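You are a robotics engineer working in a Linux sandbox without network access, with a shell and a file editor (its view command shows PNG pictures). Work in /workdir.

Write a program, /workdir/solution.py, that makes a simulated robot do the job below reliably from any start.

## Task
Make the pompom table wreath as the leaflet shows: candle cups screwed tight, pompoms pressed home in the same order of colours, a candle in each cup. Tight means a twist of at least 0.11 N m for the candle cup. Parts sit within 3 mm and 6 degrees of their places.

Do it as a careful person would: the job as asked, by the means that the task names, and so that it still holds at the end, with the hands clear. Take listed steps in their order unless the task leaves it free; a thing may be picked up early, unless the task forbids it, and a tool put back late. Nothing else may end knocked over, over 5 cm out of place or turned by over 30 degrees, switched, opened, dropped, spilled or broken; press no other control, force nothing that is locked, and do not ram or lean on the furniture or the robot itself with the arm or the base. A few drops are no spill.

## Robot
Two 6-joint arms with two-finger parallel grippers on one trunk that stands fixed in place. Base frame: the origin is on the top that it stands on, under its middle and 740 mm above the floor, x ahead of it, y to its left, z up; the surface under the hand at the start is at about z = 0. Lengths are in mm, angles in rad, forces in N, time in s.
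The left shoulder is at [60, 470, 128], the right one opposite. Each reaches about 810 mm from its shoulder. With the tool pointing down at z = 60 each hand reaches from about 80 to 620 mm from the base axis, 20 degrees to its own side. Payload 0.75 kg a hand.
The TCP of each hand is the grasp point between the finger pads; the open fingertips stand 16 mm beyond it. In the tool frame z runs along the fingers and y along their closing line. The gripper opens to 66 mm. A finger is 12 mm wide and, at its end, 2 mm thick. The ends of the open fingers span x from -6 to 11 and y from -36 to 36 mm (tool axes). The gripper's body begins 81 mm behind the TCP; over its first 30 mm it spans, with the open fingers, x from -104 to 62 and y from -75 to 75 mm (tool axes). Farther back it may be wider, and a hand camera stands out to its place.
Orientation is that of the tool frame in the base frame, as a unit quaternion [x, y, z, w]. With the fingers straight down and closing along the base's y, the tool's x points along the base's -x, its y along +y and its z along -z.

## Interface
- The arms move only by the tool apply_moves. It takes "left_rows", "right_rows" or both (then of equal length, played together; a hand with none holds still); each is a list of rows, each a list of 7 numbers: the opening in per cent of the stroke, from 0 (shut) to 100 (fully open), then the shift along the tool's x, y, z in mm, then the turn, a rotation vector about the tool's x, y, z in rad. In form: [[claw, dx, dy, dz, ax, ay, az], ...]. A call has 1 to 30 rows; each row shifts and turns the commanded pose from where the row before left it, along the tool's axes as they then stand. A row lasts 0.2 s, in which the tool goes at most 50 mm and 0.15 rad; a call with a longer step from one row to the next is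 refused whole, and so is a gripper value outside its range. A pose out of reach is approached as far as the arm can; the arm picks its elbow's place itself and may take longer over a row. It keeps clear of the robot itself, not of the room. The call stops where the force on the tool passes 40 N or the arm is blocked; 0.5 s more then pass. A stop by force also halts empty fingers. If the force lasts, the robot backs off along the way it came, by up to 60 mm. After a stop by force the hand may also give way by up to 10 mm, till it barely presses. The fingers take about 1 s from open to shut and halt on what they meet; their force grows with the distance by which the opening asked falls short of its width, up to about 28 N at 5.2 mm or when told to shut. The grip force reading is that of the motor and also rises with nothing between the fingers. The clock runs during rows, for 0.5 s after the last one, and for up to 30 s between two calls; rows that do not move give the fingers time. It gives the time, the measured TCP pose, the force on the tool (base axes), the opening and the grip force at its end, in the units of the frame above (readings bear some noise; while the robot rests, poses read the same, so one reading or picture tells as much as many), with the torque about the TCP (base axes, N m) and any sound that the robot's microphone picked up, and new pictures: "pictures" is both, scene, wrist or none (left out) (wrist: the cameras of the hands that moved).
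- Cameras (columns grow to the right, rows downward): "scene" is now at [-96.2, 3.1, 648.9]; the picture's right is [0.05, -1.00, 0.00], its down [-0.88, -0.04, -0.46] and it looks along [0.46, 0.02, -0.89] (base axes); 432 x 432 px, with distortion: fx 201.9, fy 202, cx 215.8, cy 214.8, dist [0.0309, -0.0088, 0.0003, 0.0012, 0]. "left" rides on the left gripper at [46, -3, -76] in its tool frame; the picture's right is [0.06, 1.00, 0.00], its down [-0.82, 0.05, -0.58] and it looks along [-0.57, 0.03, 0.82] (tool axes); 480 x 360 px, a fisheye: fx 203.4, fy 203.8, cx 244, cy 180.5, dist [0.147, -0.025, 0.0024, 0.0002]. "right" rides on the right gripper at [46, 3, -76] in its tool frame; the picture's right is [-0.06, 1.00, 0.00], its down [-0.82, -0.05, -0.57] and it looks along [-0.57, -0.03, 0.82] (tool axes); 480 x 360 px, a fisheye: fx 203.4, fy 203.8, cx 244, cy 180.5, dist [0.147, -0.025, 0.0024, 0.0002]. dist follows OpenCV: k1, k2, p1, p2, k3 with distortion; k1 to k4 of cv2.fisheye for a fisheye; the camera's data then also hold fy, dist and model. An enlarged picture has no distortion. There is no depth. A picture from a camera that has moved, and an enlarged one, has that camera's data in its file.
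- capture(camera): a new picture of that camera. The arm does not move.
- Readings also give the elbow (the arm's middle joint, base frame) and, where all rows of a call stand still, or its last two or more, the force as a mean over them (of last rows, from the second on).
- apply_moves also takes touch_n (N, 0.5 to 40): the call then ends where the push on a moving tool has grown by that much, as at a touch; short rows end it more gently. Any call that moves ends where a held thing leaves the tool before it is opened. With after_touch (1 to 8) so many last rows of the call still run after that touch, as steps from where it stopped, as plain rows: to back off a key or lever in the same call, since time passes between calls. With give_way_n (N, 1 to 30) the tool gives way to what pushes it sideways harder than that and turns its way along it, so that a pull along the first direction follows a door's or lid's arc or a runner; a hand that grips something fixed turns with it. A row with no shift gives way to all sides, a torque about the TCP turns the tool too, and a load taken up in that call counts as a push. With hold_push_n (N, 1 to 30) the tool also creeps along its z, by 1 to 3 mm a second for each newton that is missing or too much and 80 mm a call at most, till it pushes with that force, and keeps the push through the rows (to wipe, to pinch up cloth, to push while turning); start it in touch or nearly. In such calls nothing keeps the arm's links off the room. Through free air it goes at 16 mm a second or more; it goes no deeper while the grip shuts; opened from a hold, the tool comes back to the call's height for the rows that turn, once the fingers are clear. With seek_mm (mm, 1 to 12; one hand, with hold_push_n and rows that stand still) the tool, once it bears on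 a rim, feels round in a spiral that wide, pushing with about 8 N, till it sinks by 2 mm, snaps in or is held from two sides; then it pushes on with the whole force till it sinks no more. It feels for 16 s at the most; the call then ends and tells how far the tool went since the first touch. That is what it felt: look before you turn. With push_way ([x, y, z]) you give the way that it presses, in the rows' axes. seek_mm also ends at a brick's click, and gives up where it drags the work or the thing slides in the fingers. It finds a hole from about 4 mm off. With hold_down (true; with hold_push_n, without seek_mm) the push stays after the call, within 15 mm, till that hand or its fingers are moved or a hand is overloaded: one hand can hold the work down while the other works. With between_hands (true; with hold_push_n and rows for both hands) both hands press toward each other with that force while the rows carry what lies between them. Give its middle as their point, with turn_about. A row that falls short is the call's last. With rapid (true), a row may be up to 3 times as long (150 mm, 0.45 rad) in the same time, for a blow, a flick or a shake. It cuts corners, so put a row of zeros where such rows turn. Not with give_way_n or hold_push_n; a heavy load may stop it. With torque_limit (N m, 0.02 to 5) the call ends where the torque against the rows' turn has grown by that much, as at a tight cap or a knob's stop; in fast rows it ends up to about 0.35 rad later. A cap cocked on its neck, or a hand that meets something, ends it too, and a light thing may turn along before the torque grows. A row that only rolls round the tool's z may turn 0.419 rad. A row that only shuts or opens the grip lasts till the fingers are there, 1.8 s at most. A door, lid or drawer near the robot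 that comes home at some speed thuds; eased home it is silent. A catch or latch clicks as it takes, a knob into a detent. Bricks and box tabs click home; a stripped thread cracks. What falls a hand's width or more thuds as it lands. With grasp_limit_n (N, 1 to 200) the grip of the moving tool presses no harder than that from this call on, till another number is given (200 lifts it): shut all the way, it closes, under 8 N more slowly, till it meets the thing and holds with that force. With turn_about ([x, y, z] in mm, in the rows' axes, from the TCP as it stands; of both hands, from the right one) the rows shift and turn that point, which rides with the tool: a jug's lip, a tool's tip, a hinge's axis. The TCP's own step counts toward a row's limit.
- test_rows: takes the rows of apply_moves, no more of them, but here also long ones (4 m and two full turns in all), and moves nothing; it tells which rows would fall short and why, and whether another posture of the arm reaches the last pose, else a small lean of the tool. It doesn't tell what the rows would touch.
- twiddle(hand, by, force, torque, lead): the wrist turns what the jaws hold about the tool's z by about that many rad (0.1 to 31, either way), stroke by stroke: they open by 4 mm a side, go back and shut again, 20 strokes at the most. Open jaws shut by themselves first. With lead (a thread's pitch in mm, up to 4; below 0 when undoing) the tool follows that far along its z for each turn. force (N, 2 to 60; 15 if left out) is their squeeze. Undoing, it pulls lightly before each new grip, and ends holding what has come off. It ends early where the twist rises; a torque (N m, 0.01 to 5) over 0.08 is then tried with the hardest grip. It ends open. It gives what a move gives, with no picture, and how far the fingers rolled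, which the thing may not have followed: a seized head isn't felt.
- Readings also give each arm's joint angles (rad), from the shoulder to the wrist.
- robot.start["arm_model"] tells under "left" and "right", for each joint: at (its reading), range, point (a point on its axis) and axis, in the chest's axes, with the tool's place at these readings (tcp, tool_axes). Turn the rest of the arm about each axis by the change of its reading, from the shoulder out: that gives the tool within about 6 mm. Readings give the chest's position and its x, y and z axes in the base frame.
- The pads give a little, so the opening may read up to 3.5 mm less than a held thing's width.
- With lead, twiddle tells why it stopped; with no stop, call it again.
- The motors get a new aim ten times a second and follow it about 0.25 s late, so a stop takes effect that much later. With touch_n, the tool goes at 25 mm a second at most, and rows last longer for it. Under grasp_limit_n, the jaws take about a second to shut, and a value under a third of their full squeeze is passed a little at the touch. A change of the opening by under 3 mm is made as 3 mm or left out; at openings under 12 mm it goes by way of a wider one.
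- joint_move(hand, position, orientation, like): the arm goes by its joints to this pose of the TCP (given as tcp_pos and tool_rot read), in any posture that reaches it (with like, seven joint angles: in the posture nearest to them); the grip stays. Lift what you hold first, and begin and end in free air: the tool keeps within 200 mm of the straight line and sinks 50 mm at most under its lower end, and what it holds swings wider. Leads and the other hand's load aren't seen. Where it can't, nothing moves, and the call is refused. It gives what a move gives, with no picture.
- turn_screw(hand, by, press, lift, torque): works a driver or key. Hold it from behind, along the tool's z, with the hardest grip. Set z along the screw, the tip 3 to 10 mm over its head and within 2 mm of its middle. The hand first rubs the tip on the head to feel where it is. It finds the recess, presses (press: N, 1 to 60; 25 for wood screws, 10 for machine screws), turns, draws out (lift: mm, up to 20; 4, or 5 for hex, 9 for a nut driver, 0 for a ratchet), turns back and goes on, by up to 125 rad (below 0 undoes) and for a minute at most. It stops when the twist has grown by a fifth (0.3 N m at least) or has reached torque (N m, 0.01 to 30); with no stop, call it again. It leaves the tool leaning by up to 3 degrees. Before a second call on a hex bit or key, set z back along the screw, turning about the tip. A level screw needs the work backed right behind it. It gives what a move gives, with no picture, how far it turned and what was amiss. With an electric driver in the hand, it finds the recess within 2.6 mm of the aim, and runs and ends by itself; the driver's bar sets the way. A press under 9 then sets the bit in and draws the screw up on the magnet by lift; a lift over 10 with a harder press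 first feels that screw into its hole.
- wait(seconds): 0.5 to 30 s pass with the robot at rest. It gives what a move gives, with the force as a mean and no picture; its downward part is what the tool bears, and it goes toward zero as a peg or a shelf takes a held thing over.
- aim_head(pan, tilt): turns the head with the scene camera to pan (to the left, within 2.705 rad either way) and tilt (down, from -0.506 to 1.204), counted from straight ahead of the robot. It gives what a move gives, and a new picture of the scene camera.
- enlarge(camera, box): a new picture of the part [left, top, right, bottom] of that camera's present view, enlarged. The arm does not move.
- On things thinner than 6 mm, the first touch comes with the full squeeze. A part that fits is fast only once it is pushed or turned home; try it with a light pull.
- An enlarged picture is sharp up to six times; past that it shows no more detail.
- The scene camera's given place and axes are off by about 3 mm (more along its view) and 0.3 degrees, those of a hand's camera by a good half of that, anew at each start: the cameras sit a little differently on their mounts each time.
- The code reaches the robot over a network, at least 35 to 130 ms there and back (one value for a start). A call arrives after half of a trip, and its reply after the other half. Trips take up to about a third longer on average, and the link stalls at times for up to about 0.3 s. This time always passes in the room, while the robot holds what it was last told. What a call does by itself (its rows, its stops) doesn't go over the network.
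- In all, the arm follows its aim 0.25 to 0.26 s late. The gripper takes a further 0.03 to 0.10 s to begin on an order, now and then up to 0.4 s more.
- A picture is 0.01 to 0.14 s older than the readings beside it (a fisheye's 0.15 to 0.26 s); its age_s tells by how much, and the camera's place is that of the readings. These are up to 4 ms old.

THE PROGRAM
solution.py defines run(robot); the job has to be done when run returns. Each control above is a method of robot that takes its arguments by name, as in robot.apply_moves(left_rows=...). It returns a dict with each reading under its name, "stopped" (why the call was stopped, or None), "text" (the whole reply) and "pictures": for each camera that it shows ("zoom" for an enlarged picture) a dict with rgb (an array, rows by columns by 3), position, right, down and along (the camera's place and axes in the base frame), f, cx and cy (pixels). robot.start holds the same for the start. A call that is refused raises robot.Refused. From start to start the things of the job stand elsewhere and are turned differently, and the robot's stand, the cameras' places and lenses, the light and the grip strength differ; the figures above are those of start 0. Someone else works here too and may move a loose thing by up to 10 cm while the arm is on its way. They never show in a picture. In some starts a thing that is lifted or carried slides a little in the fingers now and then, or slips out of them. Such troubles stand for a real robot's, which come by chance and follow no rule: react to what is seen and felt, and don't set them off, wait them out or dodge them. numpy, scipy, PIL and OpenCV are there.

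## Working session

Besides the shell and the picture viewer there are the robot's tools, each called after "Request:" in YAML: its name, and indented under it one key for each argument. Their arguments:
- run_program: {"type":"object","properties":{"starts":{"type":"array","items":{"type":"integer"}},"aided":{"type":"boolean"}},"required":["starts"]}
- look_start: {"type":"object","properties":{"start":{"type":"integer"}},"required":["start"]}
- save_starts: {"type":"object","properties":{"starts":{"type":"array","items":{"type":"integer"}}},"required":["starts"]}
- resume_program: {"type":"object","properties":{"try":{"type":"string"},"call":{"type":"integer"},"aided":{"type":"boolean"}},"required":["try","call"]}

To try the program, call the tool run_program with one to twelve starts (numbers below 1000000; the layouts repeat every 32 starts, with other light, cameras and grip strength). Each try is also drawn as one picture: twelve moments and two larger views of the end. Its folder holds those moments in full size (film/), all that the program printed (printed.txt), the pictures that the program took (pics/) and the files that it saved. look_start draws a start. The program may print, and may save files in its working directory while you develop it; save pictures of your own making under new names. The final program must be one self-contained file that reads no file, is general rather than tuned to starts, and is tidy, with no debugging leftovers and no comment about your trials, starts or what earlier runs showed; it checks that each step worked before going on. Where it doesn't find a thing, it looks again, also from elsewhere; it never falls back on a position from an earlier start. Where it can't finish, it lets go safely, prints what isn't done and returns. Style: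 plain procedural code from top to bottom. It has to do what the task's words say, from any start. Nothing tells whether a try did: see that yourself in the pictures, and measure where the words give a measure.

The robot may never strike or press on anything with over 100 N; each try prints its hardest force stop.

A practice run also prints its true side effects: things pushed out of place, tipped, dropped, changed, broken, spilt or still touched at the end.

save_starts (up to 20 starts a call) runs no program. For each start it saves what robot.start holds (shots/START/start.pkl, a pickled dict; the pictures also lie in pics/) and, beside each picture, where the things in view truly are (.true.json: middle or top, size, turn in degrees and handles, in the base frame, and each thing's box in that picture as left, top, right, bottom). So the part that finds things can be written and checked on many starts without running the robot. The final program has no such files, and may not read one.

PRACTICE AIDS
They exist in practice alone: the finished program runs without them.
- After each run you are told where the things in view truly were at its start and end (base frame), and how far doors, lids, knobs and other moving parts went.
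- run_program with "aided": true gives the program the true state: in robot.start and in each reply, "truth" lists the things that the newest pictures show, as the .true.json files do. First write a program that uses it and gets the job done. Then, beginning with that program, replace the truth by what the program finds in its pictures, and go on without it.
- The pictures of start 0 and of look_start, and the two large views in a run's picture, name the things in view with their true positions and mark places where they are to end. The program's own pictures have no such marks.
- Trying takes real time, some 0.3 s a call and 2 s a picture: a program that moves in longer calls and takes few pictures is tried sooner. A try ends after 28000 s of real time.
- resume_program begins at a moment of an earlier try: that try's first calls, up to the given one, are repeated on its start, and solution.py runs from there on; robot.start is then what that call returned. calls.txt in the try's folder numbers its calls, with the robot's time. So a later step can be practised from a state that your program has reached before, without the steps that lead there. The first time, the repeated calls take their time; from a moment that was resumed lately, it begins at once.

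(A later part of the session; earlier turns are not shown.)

```bash
cd /workdir && cat src/f_find.py
```

```text
# ---------------------------------------------------------------------------------------------------------------------
# Keeping track of where everything is. world.things are the loose parts, world.placed those that are on the ring.

NEAR_PATCHES = [(x, y, 0) for x in (-95, 105) for y in range(-500, 501, 200)]
FAR_PATCHES = [(-295, y, 0) for y in range(-400, 401, 200)] + [(300, -310, 0), (300, -510, 0), (-420, 200, 0), (-420, -200, 0)]
# Hand poses from which each arm learns its errors: x, y, z, heading, tilt and lean, mirrored for the right hand.
LEARNING_POSES = [(-30, 110, 210, -0.6, 0, 0), (0, 90, 160, -2.2, -0.1, 0), (-40, 90, 150, -1.0, 0.45, 0),
                  (-10, 110, 150, 0.7, 0.1, -0.3), (-20, 220, 200, 0, -0.15, 0)]


def calibrate(world, arm):
    side = SIDE[arm.hand]
    for x, y, z, heading, tilt, lean in LEARNING_POSES:
        frame, tcp = tool_frame(side * heading, tilt, side * lean), on_board(world, [x, side * y, z])
        while not joints_for(arm, frame, tcp)[2] > STRAIGHT_ELBOW + 0.5:
            tcp = tcp + 5 * unit((shoulder_of(arm.hand) - tcp) * [1, 1, 0])
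        travel(world, arm, frame, tcp)
        look(world, arm)
    dbg("calib", arm.hand, np.degrees(arm.error[:6]), arm.error[6:9], arm.error[12:15])
    park(world, arm)


def nearest(things, thing, within):
    """The nearest of the things that is of the same kind and within a distance, if any."""
    gaps = [norm(other.centre - thing.centre) if other.kind == thing.kind else np.inf for other in things]
    return things[int(np.argmin(gaps))] if min(gaps, default=np.inf) < within else None


def forget(world, thing):
    world.things = [other for other in world.things if other is not thing]


def note_thing(world, view, thing):
    """Enter a thing seen in a view in the list of loose parts, unless it is a placed one or a clearer one lies there."""
    seats = [seat_of(world, kind, place) for kind, place in world.placed]
    rivals = [other for other in world.things if norm(other.centre - thing.centre) < 25]
    if any(thing_gap(seat, thing.centre) < 6 for seat in seats) or any(other.clarity > thing.clarity for other in rivals):
        return
    vote_on_axis(world, view, thing)
    for other in rivals:
        forget(world, other)
    world.things.append(thing)


def missing(world, kind):
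    return len(STEPS[kind]) - sum(thing.kind == kind for thing in all_things(world))


def zoom_patch(world, patch):
    corners = [[x, y, z] for x in (-120, 120) for y in (-120, 120) for z in (10, 50)]
    return on_board(world, patch), zoom_scene(world, on_board(world, np.add(patch, corners)))


def gather(world, patches):
    """List the loose parts anew from scene views; gives the kinds and places of all that may show the ring."""
    world.things, marks = [], []
    for hole in STAND_HOLES:
        candle = make_thing("candle", on_board(world, hole * [1, 1, 0] + (BOARD_TOP + 53.5) * UP))
        wood = on_board(world, [-40, hole[1], STAND_TOP])
        view = min(patches, key=lambda patch: norm(patch[0] - wood))[1]
        if shows_candle(view, candle, wood):
            candle.clarity = 3.0
            world.things.append(candle)
    for middle, view in patches:
        for thing in find_things(world, view, middle, (108, 108)):
            marks.append((thing.kind, thing.centre))
            note_thing(world, view, thing)
        marks += [("hole", hole) for hole in at_height(view, find_holes(view, middle, (110, 110)), RING_TOP)]
    return marks


def follow_ring(world, marks):
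    """Match the ring's holes and parts with the marks seen; tells whether it has been moved."""
    filled = {place: kind for kind, place in world.placed if kind != "candle"}
    kinds = [filled.get(place, "hole" if place in HOLES else "stud") for place in range(16)]
    marks = [(kind, complex(*place[:2])) for kind, place in marks if norm(place[:2] - world.ring[:2]) < 270]
    seen, model = np.array([place for _, place in marks], complex), PLACES[:, 0] + 1j * PLACES[:, 1]
    alike = np.reshape([[kind == other for other in kinds] for kind, _ in marks], (-1, 16))
    i, j = np.nonzero(alike)
    spans, lengths = seen[i] - seen[i][:, None], model[j] - model[j][:, None]
    a, b = np.nonzero(np.triu((np.abs(lengths) > 120) & (np.abs(np.abs(spans) - np.abs(lengths)) < 5)))
    turns = np.angle(spans[a, b] / lengths[a, b] / np.exp(1j * world.ring[2]))
    best = (3.5, None)
    for first, second, change in zip(a, b, turns):
        rotor = np.exp(1j * (world.ring[2] + change))
        middle = (seen[i[first]] + seen[i[second]] - rotor * (model[j[first]] + model[j[second]])) / 2
        fits = alike * np.clip(1 - (np.abs(seen[:, None] - middle - rotor * model) / 8) ** 2, 0, 1)
        score = fits.max(0).sum() - 1.5 * abs(change)
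        if score > best[0]:
            best = (score, np.array([middle.real, middle.imag, world.ring[2] + change]))
    ring_touched(world)
    dbg("ring match", best[0], best[1], world.ring)
    if best[1] is None or norm(on_ring(best[1], PLACES) - on_ring(world.ring, PLACES)).max() < 7:
        return False
    world.ring, world.ring_spread = best[1], np.diag([4.0, 4.0, 0.03]) ** 2
    return True


def survey(world):
    """With both arms out of the way, find the ring and all loose parts anew."""
    for arm in world.arms.values():
        park(world, arm)
    patches = [zoom_patch(world, patch) for patch in NEAR_PATCHES]
    if follow_ring(world, gather(world, patches)):
        follow_ring(world, gather(world, patches))
    for patch in FAR_PATCHES:
        if any(missing(world, kind) > 0 for kind in ("cup",) + COLOURS):
            patches.append(zoom_patch(world, patch))
            for thing in find_things(world, patches[-1][1], patches[-1][0], (108, 108)):
                note_thing(world, patches[-1][1], thing)
    for middle, view in patches:
        if missing(world, "candle") > 0:
            for thing in find_things(world, view, middle, (108, 108), ["candle"]):
                note_thing(world, view, thing)
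    dbg("survey", [missing(world, kind) for kind in STEPS], *[describe(world, thing) for thing in world.things])
    keep("things", world)


def take_turn(world, hand):
    """The arm that is to work, with the other one out of its way."""
    for arm in world.arms.values():
        if arm.hand != hand:
            park(world, arm)
    return world.arms[hand]


def look_from_above(world, arm, point):
    """A view of a point from about a hand's length above it, or None where the arm can't get there."""
    frames = tool_frame(np.arange(0, 6.2, 0.39)[:, None], [-0.2, 0.1, 0.4, 0.7]).reshape(-1, 3, 3)
    tcps = point - 165 * frames[:, :, 2]
    costs = pose_costs(world, arm, frames, tcps, 4 + 4 * frames[:, 2, 2], STROKE + 30, 0, all_things(world))
    if not np.isfinite(costs.min()):
        return None
    arm.claw = 100.0
    travel(world, arm, frames[costs.argmin()], tcps[costs.argmin()])
    return look(world, arm)


def sweep(world, kind):
    """Search with the hand cameras for parts that the scene camera doesn't show."""
    sides = sorted(SIDE, key=lambda hand: sum(thing.kind == kind and thing.centre[1] * SIDE[hand] > 0 for thing in all_things(world)))
    spots = [(70, 400), (-90, 440), (-200, 280), (-40, 240), (120, 200), (-20, 40), (-290, 120), (40, 540), (280, 340), (280, 520)]
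    for hand in sides:
        for x, y in spots:
            point = on_board(world, [x, y * SIDE[hand], 30])
            if missing(world, kind) > 0 and on_table(world, point):
                view = look_from_above(world, take_turn(world, hand), point)
                for thing in find_things(world, view, point, (140, 140), [kind]) if view else []:
                    note_thing(world, view, thing)


def look_again(world, arm, thing):
    """From just above a thing, find it and its neighbours anew; gives the thing as it lies now."""
    view = look(world, arm)
    stand = min(on_board(world, STAND_HOLES), key=lambda hole: norm(hole - thing.centre))
    in_stand = thing.kind == "candle" and norm((stand - thing.centre)[:2]) < 5
    kinds = ("cup",) + COLOURS
    if thing.kind == "candle" and not in_stand:
        forget(world, thing)
        kinds = ("candle",) + kinds
    seen = find_things(world, view, thing.centre, (130, 130), kinds)
    for other in seen:
        known = nearest(world.things, other, 25)
        if known is not None and other.kind in COLOURS:
            known.centre = other.centre
        elif known is None or known is thing:
            if known is thing and abs(other.axis @ thing.axis) > 0.8:
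                other.axis, other.votes = other.axis * np.sign(other.axis @ thing.axis), thing.votes
            forget(world, known)
            note_thing(world, view, other)
    if in_stand:
        fitted, share = fit_thing(world, view, thing)
        dbg("stand", share, fitted.centre - thing.centre)
        if share > 0.35 and norm(fitted.centre - thing.centre) < 5:
            return thing
    elif thing.kind in COLOURS and nearest(seen, thing, 1e-6):
        return refine(world, arm, thing)
    forget(world, thing)
    others = [other for other in seen if any(other is listed for listed in world.things)]
    found = nearest(others, thing, 140)
    if found is None:
        raise Trouble(f"the {thing.kind} part isn't where it was seen")
    return refine(world, arm, found)


def refine(world, arm, thing):
    """Settle a resting thing's place and direction on an enlarged hand picture."""
    reach = 45 if thing.kind != "candle" else 70
    view = cover_up(world, zoom_hand(arm, thing.centre + reach * DIRECTIONS[::100])) if thing.kind != "candle" else None
    if view is not None:
        fitted, share = fit_thing(world, view, thing)
        if share > 0.35:
            thing.centre, thing.axis = fitted.centre, fitted.axis
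        vote_on_axis(world, view, thing)
        dbg("refine", share, describe(world, thing), true_near(world, thing.centre))
    return thing


def load_in_room(arm):
    frame, tcp = tool_pose(arm)
    return make_thing(arm.load.kind, tcp + frame @ arm.load.centre, frame @ arm.load.axis)


def end_of(thing):
    return thing.centre + {"cup": 15.5, "candle": 53.5}.get(thing.kind, PEG_END) * thing.axis


def show_load(world, arm, plan):
    """Carry the load to a pose near the planned one in which the hand's camera sees it against the bare mat."""
    load, end = arm.load, end_of(arm.load)
    probes = np.r_[[end] * 4, circle_points(load.centre, unit(load.centre - arm.mount), 24, 4)]
    spots = plan_grid(on_board(world, [7.5, 0, 0]), (180, 420), 20, 105).reshape(-1, 3)
    backs = np.repeat([0, 0.3, 0.6, 0.9], len(spots))
    frames = plan.frame @ about_y(backs)
    tcps = np.tile(spots, (4, 1)) - frames @ end
    eyes, sights = tcps + frames @ arm.mount, unit(probes - arm.mount) @ np.swapaxes(frames, 1, 2)
    costs = backs + norm(tcps - plan.tcp) / 120
    for height in (30, 55):
        behind = eyes[:, None] + sights * ((height - eyes[:, 2:]) / np.minimum(sights[..., 2], -0.05))[..., None]
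        on_mat = (np.abs(to_board(world, behind)[..., :2] - BLOCKS[0][0]) < np.array(BLOCKS[0][1]) - 25).all(-1)
        costs = costs + 0.6 * (1 - on_mat * ramp(room_gap(world, behind, all_things(world)), 5, 20)).sum(-1)
    costs = costs + posture_cost(arm, joints_for(arm, frames, tcps))
    best = np.argsort(costs)[:150]
    gaps = hand_gap(world, frames[best], tcps[best], hand_balls(arm.width, load), all_things(world))
    best = best[np.argmin(costs[best] + 20 * ramp(gaps, 15, 0))]
    travel(world, arm, frames[best], tcps[best])


def measure_load(world, arm):
    """See how the load sits in the fingers; tells whether that was seen well."""
    frame, tcp = tool_pose(arm)
    thing = load_in_room(arm)
    ends = [thing.centre, end_of(thing)]
    view = zoom_hand(arm, np.concatenate([end + reach * DIRECTIONS[::100] for end, reach in zip(ends, (29, 18))]))
    layers = edge_layers(view, thing.kind, thing.centre, thing.axis)
    swing = [] if thing.kind in COLOURS else 0.15 * frame[:, 1]
    centre, axis, share = fit_outline(view, layers, thing.centre, thing.axis, np.diag([5, 1, 5]) @ frame.T, swing,
                                      reaches=(9, 6, 4, 2.5, 1.5, 1.5))
    dbg("load", thing.kind, share, arm.load.centre, frame.T @ (centre - tcp))
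    if thing.kind in COLOURS:
        axis = DIRECTIONS[(peg_votes(view, centre, DIRECTIONS) + 2 * DIRECTIONS @ axis).argmax()]
        _, axis, peg_share = fit_outline(view, edge_layers(view, "peg", centre, axis), centre, axis, [], 0.1 * np.eye(3),
                                         reaches=(3, 2, 1.2, 1.2))
        share = min(share, peg_share)
        if peg_share < 0.15:
            axis = unit(axis + unit(centre - view["eye"]))
    dbg("  axis", share, slant_of(arm.load.axis), arm.load.axis[1], slant_of(frame.T @ axis), (frame.T @ axis)[1])
    keep("load", make_thing(thing.kind, centre, axis), thing)
    arm.load.centre, arm.load.axis = frame.T @ (centre - tcp), frame.T @ axis
    return share > 0.3
```

```bash
cd /workdir && cat src/g_act.py; cat dev/logwrap.py dev/mode_all.py dev/mode_split.py mk.sh
```

```text
# ---------------------------------------------------------------------------------------------------------------------
# The work itself.

THREAD = 6 * np.pi
TIGHT = 0.26
LAST_ROLL = 2.9
PATIENCE = 24


def choose_pick(world, things, place):
    """The best plan to pick up one of these things, with less and less room to spare; None if there is none."""
    for world.least_gap in (0.0, -2.5, -5.0):
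        plans = []
        for thing in things:
            for arm in world.arms.values():
                if thing.centre[1] * SIDE[arm.hand] > -110:
                    plan = plan_pick(world, arm, thing, place)
                    plan.cost += 12 * (arm.hand != hand_for(world, place, arm.hand)) + 3 * (thing.clarity < 1.0)
                    plan.cost += 4 * sum(norm(thing.centre - spot) < 20 for spot in world.failures)
                    plans.append(plan)
        best = min(plans, key=lambda plan: plan.cost, default=None)
        if best is not None and np.isfinite(best.cost):
            return best
    return None


def pick_up(world, plan, place):
    """Look from above till the plan suits what is seen, then go down, grip and lift."""
    arm, thing = take_turn(world, plan.arm.hand), plan.thing
    world.failures.append(thing.centre.copy())
    for _ in range(4):
        dbg("PICK", arm.hand, describe(world, thing), plan.cost, plan.direct, slant_of(plan.load.axis), world.least_gap)
        arm.claw = claw_for(OPENING[thing.kind] + world.least_gap)
        travel(world, arm, plan.frame, plan.tcp + HOVER[thing.kind] * UP)
        thing = look_again(world, arm, thing)
        plan = plan_pick(world, arm, thing, place)
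        if not np.isfinite(plan.cost):
            raise Trouble(f"the {thing.kind} part can't be gripped where it lies")
        hover = joints_for(arm, plan.frame, plan.tcp + HOVER[thing.kind] * UP)
        if np.abs(hover - arm.q).max() < 0.45 and norm((plan.tcp - tool_pose(arm)[1])[:2]) < 25:
            break
    if np.abs(hover - arm.q).max() > 0.02:
        travel(world, arm, plan.frame, plan.tcp + HOVER[thing.kind] * UP)
    go_straight(arm, plan.frame, plan.tcp + UP, 0.4)
    fine_tune(arm, plan.frame, plan.tcp, plan.load.centre, 1.2)
    frame, tcp = tool_pose(arm)
    set_claw(arm, 0)
    dbg("grip", arm.width, plan.direct, slant_of(plan.load.axis), tcp - plan.tcp)
    if abs(arm.width - WIDTH[thing.kind]) > 4.5:
        raise Trouble(f"the grip missed the {thing.kind} part")
    forget(world, thing)
    arm.load = make_thing(thing.kind, frame.T @ (thing.centre - tcp) * [1, 0, 1], plan.load.axis)
    arm.misses = 0
    world.failures.pop()
    rise(arm, 27, 0.25)
    rise(arm, 35)


def fetch(world, kind, place):
    """Pick up a part of this kind, or a neighbour that is in its way."""
    if missing(world, kind) > 0 and world.sweeps < 6:
        world.sweeps += 1
        sweep(world, kind)
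    wanted = [thing for thing in world.things if thing.kind == kind]
    plan = choose_pick(world, wanted, place)
    if plan is None:
        plan = choose_pick(world, [thing for thing in world.things if thing.kind != "candle" and
                                   any(0 < norm(thing.centre - other.centre) < 85 for other in wanted)], 0)
    if plan is None:
        raise Trouble(f"no {kind} part is in reach")
    pick_up(world, plan, place if plan.thing.kind == kind else 0)


def let_go(arm, height):
    set_claw(arm, arm.width + 14)
    arm.load = None
    rise(arm, height)


def put_down(world, arm, place):
    world.least_gap = -2.5
    plan = plan_rest(world, arm, arm.load, place)
    if not np.isfinite(plan.cost):
        raise Trouble("no place to put the part down")
    dbg("REST", plan.cost, describe(world, plan.goal))
    travel(world, arm, plan.frame, plan.tcp + 60 * UP)
    go_straight(arm, plan.frame, plan.tcp + 8 * UP, 0.5)
    push_along(arm, plan.frame, np.zeros(3), [plan.tcp + z * UP for z in (5, 2, 0, -1, -1)], [0, 0, 0, 1, 1.5])
    plan.goal.clarity = 1.0
    world.things.append(plan.goal)
    let_go(arm, 60)


def find_mouth(world, view, kind, place):
    """Where the hole, stud or cup for this part is, as a hand's view shows it."""
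    mouth = on_ring(world.ring, PLACES[place])
    if kind in COLOURS and HOLES.index(place) in view["holes"]:
        return at_height(view, view["holes"][HOLES.index(place)], RING_TOP)
    if kind == "cup" and sum(hole < len(HOLES) for hole in view["holes"]) >= 2:
        return mouth + 10 * UP
    if kind == "candle":
        cup = seat_of(world, "cup", place)
        layers = [("rim", colour_map(view, "rim", cup.centre))]
        centre, _, share = fit_outline(view, layers, cup.centre, cup.axis, np.diag([8, 8, 0.1]), [])
        dbg("rim", share, centre - cup.centre)
        if share > 0.45:
            world.ring = world.ring + np.r_[(centre - cup.centre)[:2], 0]
            return centre + 15.5 * UP
    raise Trouble(f"the place for the {kind} part isn't where it was")


def feel_in(arm, frame, mouth):
    """Set the load's end on a mouth and feel round in growing circles; gives where it sank in, or None."""
    end = end_of(arm.load)
    go_straight(arm, frame, mouth - frame @ end + 4 * UP, 0.15)
    fine_tune(arm, frame, mouth - frame @ end + 3 * UP, end)
    push_along(arm, frame, end, [mouth + z * UP for z in (1.5, 0, -1, -1, -1, -1)], [0, 0, 1, 3, 5, 7])
    for radius in (2.3, 3.4, 4.5, None):
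        dbg("feel", place_of(arm, end) - mouth, arm.reply[arm.hand + "_force"])
        if place_of(arm, end)[2] < mouth[2] - 4.5:
            return np.r_[place_of(arm, end)[:2], mouth[2]]
        if radius:
            circle = [[radius * np.cos(a), radius * np.sin(a), -1] for a in np.linspace(0, 2 * np.pi, 10)]
            push_along(arm, frame, end, mouth + np.array(circle + [[0, 0, -1]] * 3), [3.5] * 11 + [6, 7])
    return None


def deliver(world, arm, place):
    """Bring the load to its place and let it in; a load that is badly held is put down instead."""
    kind, world.least_gap = arm.load.kind, -2.5
    plan = plan_delivery(world, arm, arm.load, place)
    if np.isfinite(plan.cost) and arm.misses < 2:
        show_load(world, arm, plan)
        arm.misses += 0 if measure_load(world, arm) else 2
        if kind == "cup" and np.isfinite(grip_cost(kind, arm.load.axis)):
            arm.load.axis = UP.copy()
        plan = plan_delivery(world, arm, arm.load, place)
    if not np.isfinite(plan.cost) or arm.misses >= 2:
        return put_down(world, arm, place)
    dbg("DELIVER", arm.hand, kind, place, plan.cost)
    travel(world, arm, plan.frame, plan.tcp + {"cup": 28, "candle": 65}.get(kind, 32) * UP)
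    mouth = find_mouth(world, look(world, arm), kind, place)
    dbg("mouth", mouth - on_ring(world.ring, PLACES[place]), describe(world, load_in_room(arm)), true_near(world, load_in_room(arm).centre), plan.frame[:2, 0])
    arm.snapped, arm.misses = False, arm.misses + 1
    ring_touched(world)
    spot, end = feel_in(arm, plan.frame, mouth), end_of(arm.load)
    if spot is not None:
        depth, least = {"cup": (7, 5.5), "candle": (21, 16)}.get(kind, (11, 6.5))
        push_along(arm, plan.frame, end, [spot - z * UP for z in np.linspace(6, depth, 4)] + [spot - depth * UP] * 2, [2, 2, 3, 3, 4, 4])
        dbg("in", place_of(arm, end) - mouth)
        if place_of(arm, end)[2] < mouth[2] - least:
            world.placed[kind, place], arm.load = arm, None
            return fasten(world, kind, place, True)
    rise(arm, 28, 0.15)
    rise(arm, 25)


def screw_tight(arm):
    """Screw the gripped cup down in strokes of the wrist, the last part in small steps, till its twist is high."""
    side, cup = SIDE[arm.hand], tool_pose(arm)[1] * [1, 1, 0] + (RING_TOP + 23) * UP
    turned, twist, snug, wary = 0.0, 0.0, 0.0, 0.0
    while turned < THREAD + 9:
        room = LAST_ROLL + side * arm.q[5]
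        if room < 0.25:
            set_claw(arm, 46)
            roll(arm, room - 2 * LAST_ROLL)
            frame = tool_pose(arm)[0]
            fine_tune(arm, turn(np.cross(frame[:, 2], -UP)) @ frame, cup)
            set_claw(arm, 0)
            if abs(arm.width - WIDTH["cup"]) > 4.5:
                raise Trouble("the grip missed the cup")
            continue
        before = arm.q[5]
        if twist < 0.11 and wary <= turned < THREAD - 1.3:
            roll(arm, min(room, THREAD - 1 - turned), 1.0, torque_limit=0.12)
        else:
            roll(arm, 0.22 if twist < 0.11 else 0.1 if twist < 0.17 else 0.06, 1.0)
        turned += side * (before - arm.q[5])
        twist = arm.reply[arm.hand + "_ft_torque"][2]
        wary = turned + 1.2 if arm.reply["stopped"] else wary
        snug += side * (before - arm.q[5]) * (twist > 0.17)
        dbg("screw", turned, twist, arm.reply["stopped"] and "stop", place_of(arm, np.zeros(3)) - cup)
        if twist > TIGHT or snug > 0.6:
            return True
    return False


def press_home(world, arm, kind, place):
    """Press a pompom that stands in its hole down with the fingertips till it snaps in."""
    view, seat = look(world, arm), seat_of(world, kind, place)
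    centre, _, share = fit_outline(view, edge_layers(view, kind, seat.centre, seat.axis), seat.centre, seat.axis, np.diag([8, 8, 3]), [])
    dbg("stands", share, centre - seat.centre, arm.snapped, true_near(world, centre))
    if share < 0.3 or norm((centre - seat.centre)[:2]) > 9:
        return False
    frames = tool_frame(np.arange(0, 6.2, 0.26)[:, None], [0.2, 0.45, 0.7]).reshape(-1, 3, 3)
    tip, top = np.array([7.0, 0.0, 16.0]), seat.centre + BALL * UP
    others = [thing for thing in all_things(world) if norm(thing.centre - seat.centre) > 1]
    costs = pose_costs(world, arm, frames, top - frames @ tip, 1 + frames[:, 2, 2], 13, 18, others)
    frame = frames[costs.argmin()]
    arm.claw = claw_for(13)
    travel(world, arm, frame, top - frame @ tip + 18 * UP)
    fine_tune(arm, frame, top - frame @ tip + 10 * UP, tip, 1.5, 1)
    push_along(arm, frame, tip, [top + z * UP for z in (7, 4, 2, 0, 0, 0, 0, 0)], [0, 0, 1, 4, 9, 14, 17, 17])
    for force in (24, 30):
        dbg("press", place_of(arm, tip) - top, arm.reply[arm.hand + "_force"], arm.snapped)
        if not arm.snapped:
            push_along(arm, frame, tip, [top] * 3, [force - 3, force, force])
    push_along(arm, frame, tip, [top + z * UP for z in (0, 0, 3, 10, 22)], [10, 3, 0, 0, 0])
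    return arm.snapped


def fasten(world, kind, place, in_hand):
    """Finish a part that is at its place, still in the hand or left there before."""
    arm = take_turn(world, world.placed[kind, place].hand)
    seat = seat_of(world, kind, place)
    if kind == "cup":
        if not in_hand:
            plan = plan_put(world, arm, make_thing(kind, 6.5 * UP, UP), seat, 28)
            arm.claw = claw_for(48)
            travel(world, arm, plan.frame, plan.tcp + 45 * UP)
            look(world, arm)
            go_straight(arm, plan.frame, seat_of(world, kind, place).centre + 8 * UP, 0.3)
            set_claw(arm, 0)
        worked = abs(arm.width - WIDTH[kind]) < 4.5 and screw_tight(arm)
        let_go(arm, 55)
        ring_touched(world)
        look(world, arm)
    elif kind == "candle":
        worked = True
        let_go(arm, 100)
    else:
        if in_hand:
            let_go(arm, 50)
        else:
            look_from_above(world, arm, seat.centre)
        worked = press_home(world, arm, kind, place)
    dbg("FASTENED", kind, place, worked, arm.reply["clock"])
    if not worked:
        del world.placed[kind, place]
        raise Trouble(f"the {kind} part didn't go home")
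    world.done.add((kind, place))


def ring_in_reach(world, place):
    """Slide the ring a little by its band if a hand can't stand upright over this stud."""
    arm, frame = world.arms[hand_for(world, place, None)], tool_frame(0)
    if joints_for(arm, frame, on_ring(world.ring, PLACES[place]) + 22 * UP)[2] > STRAIGHT_ELBOW + 0.41:
        return
    shifts = [np.array([x, y, a]) for x in range(-24, 1, 4) for y in range(-24, 25, 4) for a in np.arange(-0.2, 0.21, 0.05)]
    shoulders = np.array([shoulder_of(hand_for(world, stud, None)) for stud in STUDS])

    def strain(shift):
        spans = norm((on_ring(home + shift, PLACES[STUDS]) - shoulders)[:, :2])
        return 6 * max(spans.max() - 562, 0) ** 2 + norm(shift * [1, 1, 120]) ** 2

    home = np.r_[world.origin[:2], world.yaw]
    goal = home + min(shifts, key=strain)
    angles = np.repeat(np.arange(0, 6.2, 0.196), 2)
    grips = np.c_[RING_RADIUS * np.cos(angles), RING_RADIUS * np.sin(angles), np.full(len(angles), RING_TOP + 2)]
    headings = angles + np.resize([np.pi / 2, -np.pi / 2], len(angles))
    take_turn(world, arm.hand)
    world.least_gap = 0.0
    costs = posture_cost(arm, joints_for(arm, tool_frame(headings + goal[2]), on_ring(goal, grips)))
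    costs = pose_costs(world, arm, tool_frame(headings + world.ring[2]), on_ring(world.ring, grips), costs, STROKE, 60, all_things(world))
    if not np.isfinite(costs.min()):
        raise Trouble("the ring can't be gripped")
    grip, heading = grips[costs.argmin()], headings[costs.argmin()]
    dbg("DRAG", world.ring - home, goal - home, grip)
    arm.claw = 100.0
    travel(world, arm, tool_frame(heading + world.ring[2]), on_ring(world.ring, grip) + 60 * UP)
    look(world, arm)
    go_straight(arm, tool_frame(heading + world.ring[2]), on_ring(world.ring, grip), 0.3)
    set_claw(arm, 0)
    rings = np.linspace(world.ring, goal, 12)
    follow(arm, joints_for(arm, tool_frame(heading + rings[:, 2]), np.array([on_ring(ring, grip) for ring in rings])), 0.12)
    world.ring, world.ring_spread = goal, np.diag([4.0, 4.0, 0.04]) ** 2
    let_go(arm, 70)
    look(world, arm)
    dbg("dragged", world.ring - home)


def work_on(world, kind, place):
    """Do the next thing toward having a part at this place."""
    holder = next((arm for arm in world.arms.values() if arm.load is not None), None)
    if (kind, place) in world.placed:
        fasten(world, kind, place, False)
    elif holder is None:
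        if kind == "cup":
            ring_in_reach(world, place)
        fetch(world, kind, place)
    elif holder.load.kind == kind:
        deliver(world, holder, place)
    else:
        put_down(world, holder, 0)


def back_off(world):
    """After trouble, free the hands and lift them; one that still holds its part keeps it."""
    for arm in world.arms.values():
        if arm.load is not None:
            set_claw(arm, 0)
            if abs(arm.width - WIDTH[arm.load.kind]) > 6:
                arm.load = None
        if arm.load is None and arm.claw == 0:
            set_claw(arm, max(arm.width + 14, 30))
        if not arm.parked and tool_pose(arm)[1][2] < 170:
            rise(arm, min(180 - tool_pose(arm)[1][2], 90), 0.3)


def check_candles(world):
    """Strike out the candles that the scene camera doesn't show standing in their cups."""
    for arm in world.arms.values():
        park(world, arm)
    for place in [place for kind, place in world.placed if kind == "candle"]:
        candle = seat_of(world, "candle", place)
        wood = on_board(world, [-2, np.sign(PLACES[place, 1]) * 205, RACK_TOP])
        view = zoom_scene(world, np.concatenate([point + 30 * DIRECTIONS[::100] for point in (candle.centre, wood)]))
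        if not shows_candle(view, candle, wood):
            dbg("STRUCK", place)
            world.done.discard(("candle", place))
            del world.placed["candle", place]
            world.upset = True


def clear_view(world):
    for arm in world.arms.values():
        sync_aim(arm)
        follow(arm, np.linspace(arm.q, joints_for(arm, *park_pose(arm)), 20))
        arm.parked = True


def get_ready(world):
    """Find the board and the parts, and let both arms learn their errors."""
    clear_view(world)
    for tilt in (None, 1.0, 1.15, 0.85):
        if tilt is not None:
            world.robot.aim_head(pan=0.0, tilt=tilt)
        if find_board(world):
            break
    else:
        raise Trouble("the ring was not found")
    survey(world)
    for arm in world.arms.values():
        calibrate(world, arm)
    world.ready = True


def attempt(world, action, *arguments):
    """Try an action, taking stock anew if the one before ran into trouble; tells whether it went through."""
    try:
        if world.upset:
            back_off(world)
            if world.ready:
                survey(world)
            world.upset = False
        action(world, *arguments)
        return True
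    except (Trouble, world.robot.Refused) as trouble:
        dbg("TROUBLE", trouble)
        world.upset, world.trouble = True, str(trouble)
        return False


def parts_left(world):
    return [(kind, place) for kind, places in STEPS.items() for place in places if (kind, place) not in world.done]


def make_wreath(world):
    """Work through the leaflet's steps in their order, till all are done or one part has had too many tries."""
    effort = {}
    while parts_left(world):
        part = parts_left(world)[0]
        effort[part] = effort.get(part, 0) + (1 if attempt(world, work_on, *part) else 2)
        if not parts_left(world):
            attempt(world, check_candles)
        elif effort[part] > PATIENCE and part not in world.done:
            if dev_give_up(world, part): continue
            return


def clear_hands(world):
    for arm in world.arms.values():
        if arm.load is not None:
            put_down(world, arm, 0)
        park(world, arm)


def run(robot):
    world = SimpleNamespace(robot=robot, arms={hand: make_arm(robot, hand) for hand in ("right", "left")}, things=[],
                            placed={}, done=set(), failures=[], sweeps=0, least_gap=0.0, ready=False, upset=False, trouble="")
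    dbg(dev_steps(world))
    if any(attempt(world, get_ready) for _ in range(3)):
        make_wreath(world)
        any(attempt(world, clear_hands) for _ in range(3))
    if parts_left(world):
        print("Not done:", ", ".join(f"{kind} at place {place}" for kind, place in parts_left(world)))
        print("Last trouble:", world.trouble)
    else:
        print("The wreath is done.")

import pickle as _pk, time as _tm, traceback as _tb
class _Log:
    def __init__(s, robot):
        s.r = robot; s.start = robot.start; s.Refused = robot.Refused; s.n = 0; s.truth = robot.start.get('truth') or []
        s.f = open('log.pkl', 'wb'); s.t0 = _tm.time(); s._put('start', {}, robot.start)
    def _put(s, name, kw, r):
        d = {k: v for k, v in r.items() if k != 'pictures'}
        d['pictures'] = {c: {a: b for a, b in p.items() if a != 'rgb'} for c, p in r.get('pictures', {}).items()}
        _pk.dump((s.n, name, kw, d, _tm.time() - s.t0), s.f); s.f.flush()
    def __getattr__(s, name):
        def call(**kw):
            if _tm.time() - s.t0 > DEV_CAP: raise TimeoutError('cap')
            try:
                r = getattr(s.r, name)(**kw)
            except s.Refused as e:
                s.n += 1; s._put(name, kw, {'refused': str(e)}); raise
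            s.n += 1; s._put(name, kw, r)
            if r.get('truth'): s.truth = r['truth']
            return r
        return call
_txt = None
def dbg(*a):
    global _txt
    if _txt is None: _txt = open('dbg.txt', 'w')
    import numpy as _np
    a = [_np.round(x, 2).tolist() if isinstance(x, _np.ndarray) else round(float(x), 3) if isinstance(x, (float, _np.floating)) else x for x in a]
    print(f'[{_L.n}]', *a, file=_txt, flush=True)
_kf = None
def keep(tag, *items):
    global _kf
    if _kf is None: _kf = open('keep.pkl', 'wb')
    out = []
    for x in items:
        if isinstance(x, dict): x = {k: v for k, v in x.items() if k not in ('rgb', 'covered')}
        elif hasattr(x, 'arms'): x = dict(origin=x.origin, yaw=x.yaw, ring=x.ring, things=x.things, placed=list(x.placed))
        out.append(x)
    _pk.dump((_L.n, tag, out), _kf); _kf.flush()
def describe(world, t):
    c = to_board(world, t.centre); T = np.degrees(np.arccos(np.clip(-t.axis[2], -1, 1)))
    return f"{t.kind[:3]}({c[0]:.1f},{c[1]:.1f},{c[2]:.1f}" + (f" T{T:.0f}/{np.degrees(np.arctan2(t.axis[1], t.axis[0])):.0f}" if T > 1 else "") + f" c{t.clarity:.1f})"
def true_near(world, p):
    if not _L.start.get('truth'): return ''
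    cy = max(t['centre'][1] for t in _L.start['truth'] if 'battery' in t['name']) - 365
    c = to_board(world, p)
    ts = [(np.array(t['centre']) - [384, cy, 0], t) for t in _L.truth]
    q, t = min(ts, key=lambda x: norm(x[0] - c))
    return f"TRUE({q[0]:.0f},{q[1]:.0f},{q[2]:.0f} T{t['tilt']}/{t['yaw']+90:.0f})" if norm(q - c) < 30 else ''
def dev_steps(world):
    global _W, STEPS_TODO
    _W = world
    import os
    key = tuple(round(x) for x in _L.start['right_tcp_pos'] + _L.start['left_tcp_pos'])
    todo = DEV_TODO(_L.start['pictures']['scene']['f'], key)
    if todo:
        global parts_left
        parts_left = lambda world: [(k, p) for k, p in todo if (k, p) not in world.done]
    return os.getcwd(), key, todo
def dev_give_up(world, part):
    dbg("GIVE UP", part); world.done.add(part); return True
_run = run
def run(robot):
    global _L
    _L = _Log(robot)
    try:
        _run(_L)
    except Exception:
        dbg(_tb.format_exc()); print(_tb.format_exc()[-40:])
    dbg('real time', _tm.time() - _L.t0, len(_W.placed))
    print(len(_W.placed))
DEV_CAP = 6000
def DEV_TODO(f, key):
    return None
DEV_CAP = 1600
def DEV_TODO(f, key):
    if f in (172.7, 218.6, 201.9, 198.2): return None
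    k = int(f * 10) % 3; cs = COLOURS[k:] + COLOURS[:k]
    return [(c, STEPS[c][(i + int(f)) % 4]) for i in range(4) for c in cs]
#!/bin/bash
# usage: mk.sh extra files...
cat src/*.py "$@" dev/logwrap.py > solution.py
```

```bash
cd /workdir && sed -n 75,120p src/d_see.py; ls dev runs; cat dev/span.sh dev/txt.py dev/multi.py
```

```text
    if kind == "red":
        return ramp(redder, 0.3, 0.6) * ramp(bluer, -0.55, -0.35)
    if kind == "green":
        return ramp(-redder, 0.1, 0.3) * ramp(-bluer, 0.05, 0.2)
    if kind == "cup":
        return ramp(-bluer, 0.42, 0.68) * ramp(redder, -0.05, 0.08)
    if kind == "dull brass":
        return ramp(-bluer, 0.1, 0.3) * ramp(redder, -0.05, 0.08) * ramp(light, 4.9, 4.6)
    if kind == "rim":
        return ramp(-bluer - 1.5 * redder, 0.1, 0.5) * ramp(redder, -0.05, 0.08)
    if kind == "peg":
        return ramp(warmth, 0.17, 0.42) * ramp(redder, 0.55, 0.4) * ramp(redder, 0.0, 0.08) * ramp(-bluer, 0.75, 0.6)
    if kind == "candle":
        plain = warmth[(np.abs(warmth) < 0.3) & (light > 4.4)]
        white = np.percentile(plain, 75) if plain.size > 1000 else 0.1
        return ramp(warmth - min(white, 0.18), 0.0, 0.05) * ramp(warmth, 0.42, 0.32) * ramp(light, 4.7, 4.95)
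    per_mm = view["f"] / norm(near - view["eye"])
    shrink = min(1.0, 2.0 / per_mm)
    small = cv2.resize(view["rgb"][..., 1], None, fx=shrink, fy=shrink, interpolation=cv2.INTER_AREA)
    smooth = cv2.medianBlur(small, 5 if per_mm < 1.2 else 7).astype(np.float32)
    speckle = np.abs(cv2.GaussianBlur(small.astype(np.float32), (0, 0), 0.5) - smooth) / (smooth + 40)
    speckle = cv2.GaussianBlur(np.minimum(speckle, 0.06), (0, 0), 1.2)
    floor = np.percentile(speckle, 40)
    speckle = cv2.resize(ramp(speckle, floor + 0.006, floor + 0.02), light.shape[::-1], interpolation=cv2.INTER_LINEAR)
    return speckle * ramp(np.abs(redder) + np.abs(bluer), 0.4, 0.27) * ramp(light, 3.8, 4.1)


def circle_points(centre, axis, radius, count):
    """Points round an axis; centre, axis and radius may be stacked."""
    first = unit(np.cross(axis, [0.31, 0.59, 0.75]))[..., None, :]
    second = np.cross(np.asarray(axis)[..., None, :], first)
    angles = np.arange(count)[:, None] * 2 * np.pi / count
    return np.asarray(centre)[..., None, :] + radius * (np.cos(angles) * first + np.sin(angles) * second)


def outline(view, shape, centre, axis, count=80):
    """Points of a shape that lie on its outline in a view, evenly spread."""
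    radius, low, high = shape
    if low == high:
        sight, part = centre - view["eye"], min(radius / norm(centre - view["eye"]), 0.9)
        return circle_points(centre - sight * part ** 2, unit(sight), radius * np.sqrt(1 - part ** 2), count)
    cloud = circle_points(centre + np.outer([low, high], axis), axis, radius, 48).reshape(-1, 3)
    hull = cloud[cv2.convexHull(project(view, cloud).astype(np.float32), returnPoints=False)[:, 0]]
    hull = np.r_[hull, hull[:1]]
    along = np.r_[0, np.cumsum(norm(np.diff(project(view, hull), axis=0)))]
    marks = np.linspace(0, along[-1], count, endpoint=False)
dev:
ba.pkl
ba.py
cam0.py
common.py
e10.py
e2.py
e3.py
e4.py
e5.py
e6.py
e7.py
e8.py
e9.py
feel.py
fric.py
h6.py
h8.py
inhand.py
kept.py
kin0.py
land.py
layouts.py
logwrap.py
mode_all.py
mode_split.py
multi.py
pics.py
replay.py
show.sh
span.sh
stiff.py
surv.py
times.py
txt.py
util.py

runs:
003_start0
004_start0
005_start0
005_start1
005_start6
006_start1
007_start1
008_start1
009_start0
009_start32
010_start0
010_start64
011_start0
011_start1
011_start2
011_start6
012_start0
012_start1
012_start2
013_start118
013_start12
013_start152
013_start17
013_start190
013_start20
013_start224
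013_start27
013_start3
013_start41
013_start79
013_start8
014_start0
014_start1
014_start2
014_start6
015_start1
015_start2
016_start0
016_start10
016_start11
016_start12
016_start14
016_start16
016_start27
016_start3
016_start4
016_start5
016_start7
016_start9
#!/bin/bash
# span.sh run from to
awk -v a=$2 -v b=$3 '{n=substr($1,2)+0} n>=a&&n<=b' runs/$1/dbg.txt | grep -v "${X:-\] learn\|\] survey\|screw\|press}" | sed -e 's/, /,/g' -e 's/\.0\b//g' | cut -c1-${W:-150}
import sys; sys.path.insert(0,'/workdir/dev')
from util import *
log=loadlog('/workdir/runs/'+sys.argv[1]+'/')
for n,name,kw,d,t in log[int(sys.argv[2]):int(sys.argv[3])+1]:
    h='left' if 'left_rows' in kw or kw.get('hand')=='left' else 'right'
    if name in('apply_moves','joint_move'): print(n,name,h[0],len(kw.get(h+'_rows',[])),d.get('clock'),d.get(h+'_tcp_pos'),np.delete(d[h+'_joint angles'],2).round(2).tolist(),d.get(h+'_gripper_width'),d.get('stopped'),[l[:200] for l in d['text'].splitlines() if not l.startswith(('left','right','chest','head','clock'))])
# multi.py run start:call ...
exec(open('/workdir/dev/kept.py').read())
import sys
ims=[];lab=[];R={}
for a in sys.argv[2:]:
    s,n=a.split(':'); n=int(n)
    r=R.setdefault(s,None) or kept(f'{sys.argv[1]}_start{s}'); R[s]=r
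    n=max(e[0] for e in r.kept if e[0]<=n and e[1] in('look','zoom','scene'))
    v=r.view(n); th=[e[2][0] for e in r.kept if e[0]==n and e[1]=='load']
    im=draw(v,th,1)
    for p in v.get('holes',{}).values(): cv2.circle(im,tuple(int(x) for x in p),7,(0,255,0),1)
    ims.append(im); lab.append(f'{s}:{n}')
montage(ims,int(__import__('os').environ.get('C',min(3,len(ims)))),labels=lab)
```

```bash
cd /workdir && for s in 0; do grep -n "PICK\|REST\|TROUBLE\|GIVE\|refine\|load\|axis\|grip\|FASTENED" runs/016_start$s/dbg.txt | cut -c1-170 | head -90; done
```

```text
17:[56] PICK left cup(121.2,205.5,24.0 c2.5) 0.0 True 0.0 0.0
19:[60] refine 0.988 cup(120.8,205.9,24.0 c2.6) TRUE(120,205,25 T0/0)
20:[63] grip 31.1 True 0.0 [-0.07, -0.64, 1.03]
21:[67] load cup 0.959 [-0.24, 0.0, 7.53] [4.83, 0.13, -2.58]
22:[67]   axis 0.959 0.0 0.0 -18.324 0.0
23:[67] REST 4.556 cup(-260.2,127.5,19.2 T15/67 c0.0)
24:[72] PICK left cup(-260.2,127.5,19.2 T15/67 c1.0) 1.158 True 0.0 0.0
26:[76] refine 0.933 cup(-259.9,128.4,14.9 c2.4) TRUE(-260,128,16 T0/47)
27:[76] PICK left cup(-259.9,128.4,14.9 c2.4) 1.137 True 0.0 0.0
28:[80] refine 0.89 cup(-259.8,128.7,14.9 c2.4) TRUE(-260,128,16 T0/47)
29:[83] grip 30.7 True 0.0 [0.61, -0.81, 0.12]
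30:[87] load cup 0.982 [0.42, 0.0, 6.62] [-1.15, 0.49, 7.38]
31:[87]   axis 0.982 0.0 0.0 -2.029 0.0
51:[124] FASTENED cup 2 True 159.3
52:[124] PICK left cup(-9.1,475.7,15.4 T90/-97 c1.8) 8.213 False 56.0 0.0
53:[129] refine 0.637 cup(-8.9,474.4,15.4 T90/-2 c1.6) TRUE(-11,474,16 T91/85)
54:[129] PICK left cup(-8.9,474.4,15.4 T90/-2 c1.6) 12.645 False 80.0 0.0
56:[133] refine 1.0 cup(-10.6,475.4,15.4 T90/86 c1.9) TRUE(-11,474,16 T91/85)
57:[133] PICK left cup(-10.6,475.4,15.4 T90/86 c1.9) 12.729 False 104.0 0.0
59:[138] refine 0.995 cup(-9.8,474.2,15.4 T90/-93 c2.0) TRUE(-11,474,16 T91/85)
60:[138] PICK left cup(-9.8,474.2,15.4 T90/-93 c2.0) 8.047 False 48.0 0.0
61:[142] refine 0.818 cup(-9.7,474.7,15.4 T90/-3 c1.6) TRUE(-11,474,16 T91/85)
62:[145] grip 31.4 False 80.0 [-0.03, -0.92, -1.85]
63:[147] REST 5.01 cup(-260.2,127.5,16.1 T90/101 c0.0)
64:[153] PICK left cup(-260.2,127.5,16.1 T90/101 c1.0) 7.675 False 56.0 0.0
66:[157] refine 0.725 cup(-265.8,128.1,15.4 T90/100 c1.6) TRUE(-266,127,16 T91/188)
67:[162] grip 28.9 False 56.0 [-1.07, -0.2, -1.95]
68:[164] REST 1.021 cup(-260.2,127.5,15.7 c0.0)
69:[169] PICK left cup(-260.2,127.5,15.7 c1.0) 1.2 True 0.0 0.0
71:[173] refine 0.724 cup(-258.2,125.4,15.4 T90/11 c1.7) TRUE(-261,129,16 T91/100)
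72:[173] PICK left cup(-258.2,125.4,15.4 T90/11 c1.7) 8.152 False 48.0 0.0
74:[177] refine 0.719 cup(-259.1,127.8,15.4 T90/10 c1.6) TRUE(-261,129,16 T91/100)
75:[181] grip 29.2 False 48.0 [-0.72, 0.22, -1.16]
76:[183] REST 0.976 cup(-260.2,127.5,15.7 c0.0)
77:[189] PICK left cup(-260.2,127.5,15.7 c1.0) 1.2 True 0.0 0.0
79:[193] refine 0.955 cup(-259.2,128.8,15.4 T90/-81 c1.6) TRUE(-261,129,16 T91/97)
80:[197] grip 30.7 False -88.0 [-0.5, -0.71, -1.74]
81:[199] REST 5.785 cup(-260.2,127.5,16.1 T90/136 c0.0)
82:[204] PICK left cup(-260.2,127.5,16.1 T90/136 c1.0) 9.286 False 64.0 0.0
84:[208] refine 0.662 cup(-248.5,138.6,15.4 T90/47 c1.7) TRUE(-251,138,16 T91/-45)
85:[208] PICK left cup(-248.5,138.6,15.4 T90/47 c1.7) 11.516 False 88.0 0.0
87:[212] refine 1.0 cup(-250.2,137.1,15.4 T90/136 c1.8) TRUE(-251,138,16 T91/-45)
88:[212] PICK left cup(-250.2,137.1,15.4 T90/136 c1.8) 9.433 False 64.0 0.0
90:[216] refine 0.652 cup(-248.4,138.7,15.4 T90/47 c1.7) TRUE(-251,138,16 T91/-45)
91:[216] PICK left cup(-248.4,138.7,15.4 T90/47 c1.7) 11.539 False 88.0 0.0
93:[220] refine 1.0 cup(-250.2,137.3,15.4 T90/136 c1.8) TRUE(-251,138,16 T91/-45)
94:[224] grip 30.7 False 64.0 [-0.95, -0.17, -1.24]
95:[226] REST 2.505 cup(-260.2,127.5,19.2 T15/101 c0.0)
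96:[231] PICK left cup(-260.2,127.5,19.2 T15/101 c1.0) 1.2 True 0.0 0.0
97:[235] refine 1.0 cup(-261.7,131.1,14.9 c2.6) TRUE(-263,131,16 T0/1)
98:[239] grip 30.7 True 0.0 [-1.12, -0.33, -1.98]
99:[243] load cup 0.937 [0.09, 0.0, 4.52] [5.65, 0.03, -2.02]
100:[243]   axis 0.937 0.0 0.0 -17.434 -0.0
101:[243] REST 4.049 cup(-260.2,127.5,19.2 T15/67 c0.0)
102:[248] PICK left cup(-260.2,127.5,19.2 T15/67 c1.0) 1.157 True 0.0 0.0
104:[252] refine 0.923 cup(-260.0,130.3,14.9 c2.5) TRUE(-260,130,16 T0/145)
105:[252] PICK left cup(-260.0,130.3,14.9 c2.5) 1.086 True 0.0 0.0
106:[256] refine 0.898 cup(-259.4,130.2,14.9 c2.3) TRUE(-260,130,16 T0/145)
107:[261] grip 31.4 True 0.0 [-1.58, -0.56, -1.93]
108:[265] load cup 0.961 [-1.64, 0.0, 4.57] [4.47, 0.09, -2.27]
109:[265]   axis 0.961 0.0 0.0 -18.312 -0.0
110:[265] REST 4.204 cup(-260.2,127.5,19.2 T15/101 c0.0)
111:[270] PICK left cup(-260.2,127.5,19.2 T15/101 c1.0) 0.494 True 0.0 0.0
112:[274] refine 1.0 cup(-262.7,134.0,14.9 c2.5) TRUE(-264,134,16 T0/55)
113:[277] grip 31.1 True 0.0 [-1.11, 0.36, -0.33]
114:[281] load cup 0.937 [-0.59, 0.0, 6.17] [5.36, 0.04, -0.98]
115:[281]   axis 0.937 0.0 0.0 -17.474 -0.0
116:[281] REST 3.421 cup(-260.2,127.5,19.2 T15/67 c0.0)
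117:[286] PICK left cup(-260.2,127.5,19.2 T15/67 c1.0) 1.157 True 0.0 0.0
119:[290] refine 0.928 cup(-260.9,131.4,14.9 c2.4) TRUE(-261,131,16 T0/200)
120:[290] PICK left cup(-260.9,131.4,14.9 c2.4) 1.088 True 0.0 0.0
121:[294] refine 0.901 cup(-260.5,131.8,14.9 c2.4) TRUE(-261,131,16 T0/200)
122:[298] grip 31.1 True 0.0 [-0.8, 0.19, -1.39]
123:[302] load cup 0.974 [-0.72, -0.0, 5.11] [4.18, -0.02, -1.5]
124:[302]   axis 0.974 0.0 0.0 -18.265 0.0
125:[302] REST 3.525 cup(-260.2,127.5,19.2 T15/101 c0.0)
126:[307] PICK left cup(-260.2,127.5,19.2 T15/101 c1.0) 0.497 True 0.0 0.0
127:[311] refine 1.0 cup(-264.0,133.2,14.9 c2.6) TRUE(-265,134,16 T0/114)
128:[316] grip 31.1 True 0.0 [-1.19, -1.23, -2.3]
129:[320] load cup 0.92 [0.96, 0.0, 4.21] [6.59, 0.09, -2.23]
130:[320]   axis 0.92 0.0 0.0 -16.925 0.0
131:[320] REST 4.156 cup(-260.2,127.5,19.2 T15/67 c0.0)
132:[325] PICK left cup(-260.2,127.5,19.2 T15/67 c1.0) 1.156 True 0.0 0.0
134:[329] refine 0.935 cup(-262.4,129.9,14.9 c2.4) TRUE(-263,130,16 T0/259)
135:[329] PICK left cup(-262.4,129.9,14.9 c2.4) 1.091 True 0.0 0.0
136:[333] refine 0.901 cup(-262.3,130.0,14.9 c2.4) TRUE(-263,130,16 T0/259)
137:[338] grip 31.1 True 0.0 [-1.22, -0.47, -1.17]
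138:[342] load cup 0.978 [-1.25, 0.0, 5.34] [4.46, 0.05, -1.46]
139:[342]   axis 0.978 0.0 0.0 -18.059 -0.0
140:[342] REST 3.64 cup(-260.2,127.5,19.2 T15/101 c0.0)
```

```bash
cd /workdir && cat dev/kept.py dev/util.py | head -120; C=3 python dev/multi.py 016 0:67 0:87 0:243 0:129 0:133 0:142
```

```text
exec(open('/workdir/dev/surv.py').read())
def keep(*a): pass
def kept(run, upto=10**9):
    r=Run(run); out=[]; f=open(r.d+'keep.pkl','rb')
    while True:
        try: e=pickle.load(f)
        except EOFError: break
        if e[0]>upto: break
        out.append(e)
    r.kept=out
    def view(n):
        v=[e[2][0] for e in out if e[0]==n and e[1] in('look','zoom','scene')][0]
        return dict(v,rgb=r.pic(n)['rgb'])
    r.view=view
    return r
def worldat(r,n):
    d=[e[2][0] for e in r.kept if e[1]=='things' and e[0]<=n][-1]
    return SimpleNamespace(**dict(d,placed={k:None for k in d['placed']}))
import pickle, glob, json, numpy as np, cv2
from PIL import Image
def lastrun(k=1): return sorted(glob.glob('/workdir/runs/*/'))[-k]
def rundir(n): return glob.glob(f'/workdir/runs/{n:03d}_*/')[0]
def loadlog(d):
    out=[]; f=open(d+'log.pkl','rb')
    while True:
        try: out.append(pickle.load(f))
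        except EOFError: return out
def pic(d,n,c):
    p=json.load(open(f'{d}pics/{n:03d}_{c}.json'))
    p={k:(np.array(v) if isinstance(v,list) else v) for k,v in p.items()}
    p['rgb']=np.array(Image.open(f'{d}pics/{n:03d}_{c}.png').convert('RGB'))
    return p
def montage(ims,cols,path='/workdir/v/m.png',size=None,labels=None):
    ims=[np.asarray(i) for i in ims]
    ims=[np.dstack([i]*3) if i.ndim==2 else i for i in ims]
    if size: ims=[cv2.resize(i,size,interpolation=cv2.INTER_AREA if i.shape[1]>size[0] else cv2.INTER_CUBIC) for i in ims]
    h=max(i.shape[0] for i in ims); w=max(i.shape[1] for i in ims)
    W=np.zeros((h*((len(ims)+cols-1)//cols),w*cols,3),np.uint8)
    for k,i in enumerate(ims):
        i=np.ascontiguousarray(i).astype(np.uint8).copy()
        if labels: cv2.putText(i,str(labels[k]),(3,14),0,0.5,(255,255,0),1)
        W[(k//cols)*h:(k//cols)*h+i.shape[0],(k%cols)*w:(k%cols)*w+i.shape[1]]=i
    Image.fromarray(W).save(path)
class Run:
    def __init__(s,d):
        if not d.startswith('/'): d='/workdir/runs/'+d
        d=d.rstrip('/')+'/'; s.d=d; s.log=loadlog(d)
        pre=sorted({int(f.split('/')[-1].split('_')[0]) for f in glob.glob(d+'pics/*.png')})
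        withp=[e[0] for e in s.log if e[3].get('pictures')]
        s.pre=dict(zip(withp,pre)); s.by={e[0]:e for e in s.log}
        if len(withp)!=len(pre): print('picture count differs',len(withp),len(pre))
    def pic(s,n,c=None):
        ps=s.by[n][3]['pictures']; c=c or list(ps)[0]
        p=dict(ps[c]); p['rgb']=np.array(Image.open(glob.glob(f'{s.d}pics/{s.pre[n]:03d}_{c}.png')[0]).convert('RGB')); return p
    def pics(s,cam=None): return [(n,c) for n in s.pre for c in s.by[n][3]['pictures'] if cam is None or c==cam]
```

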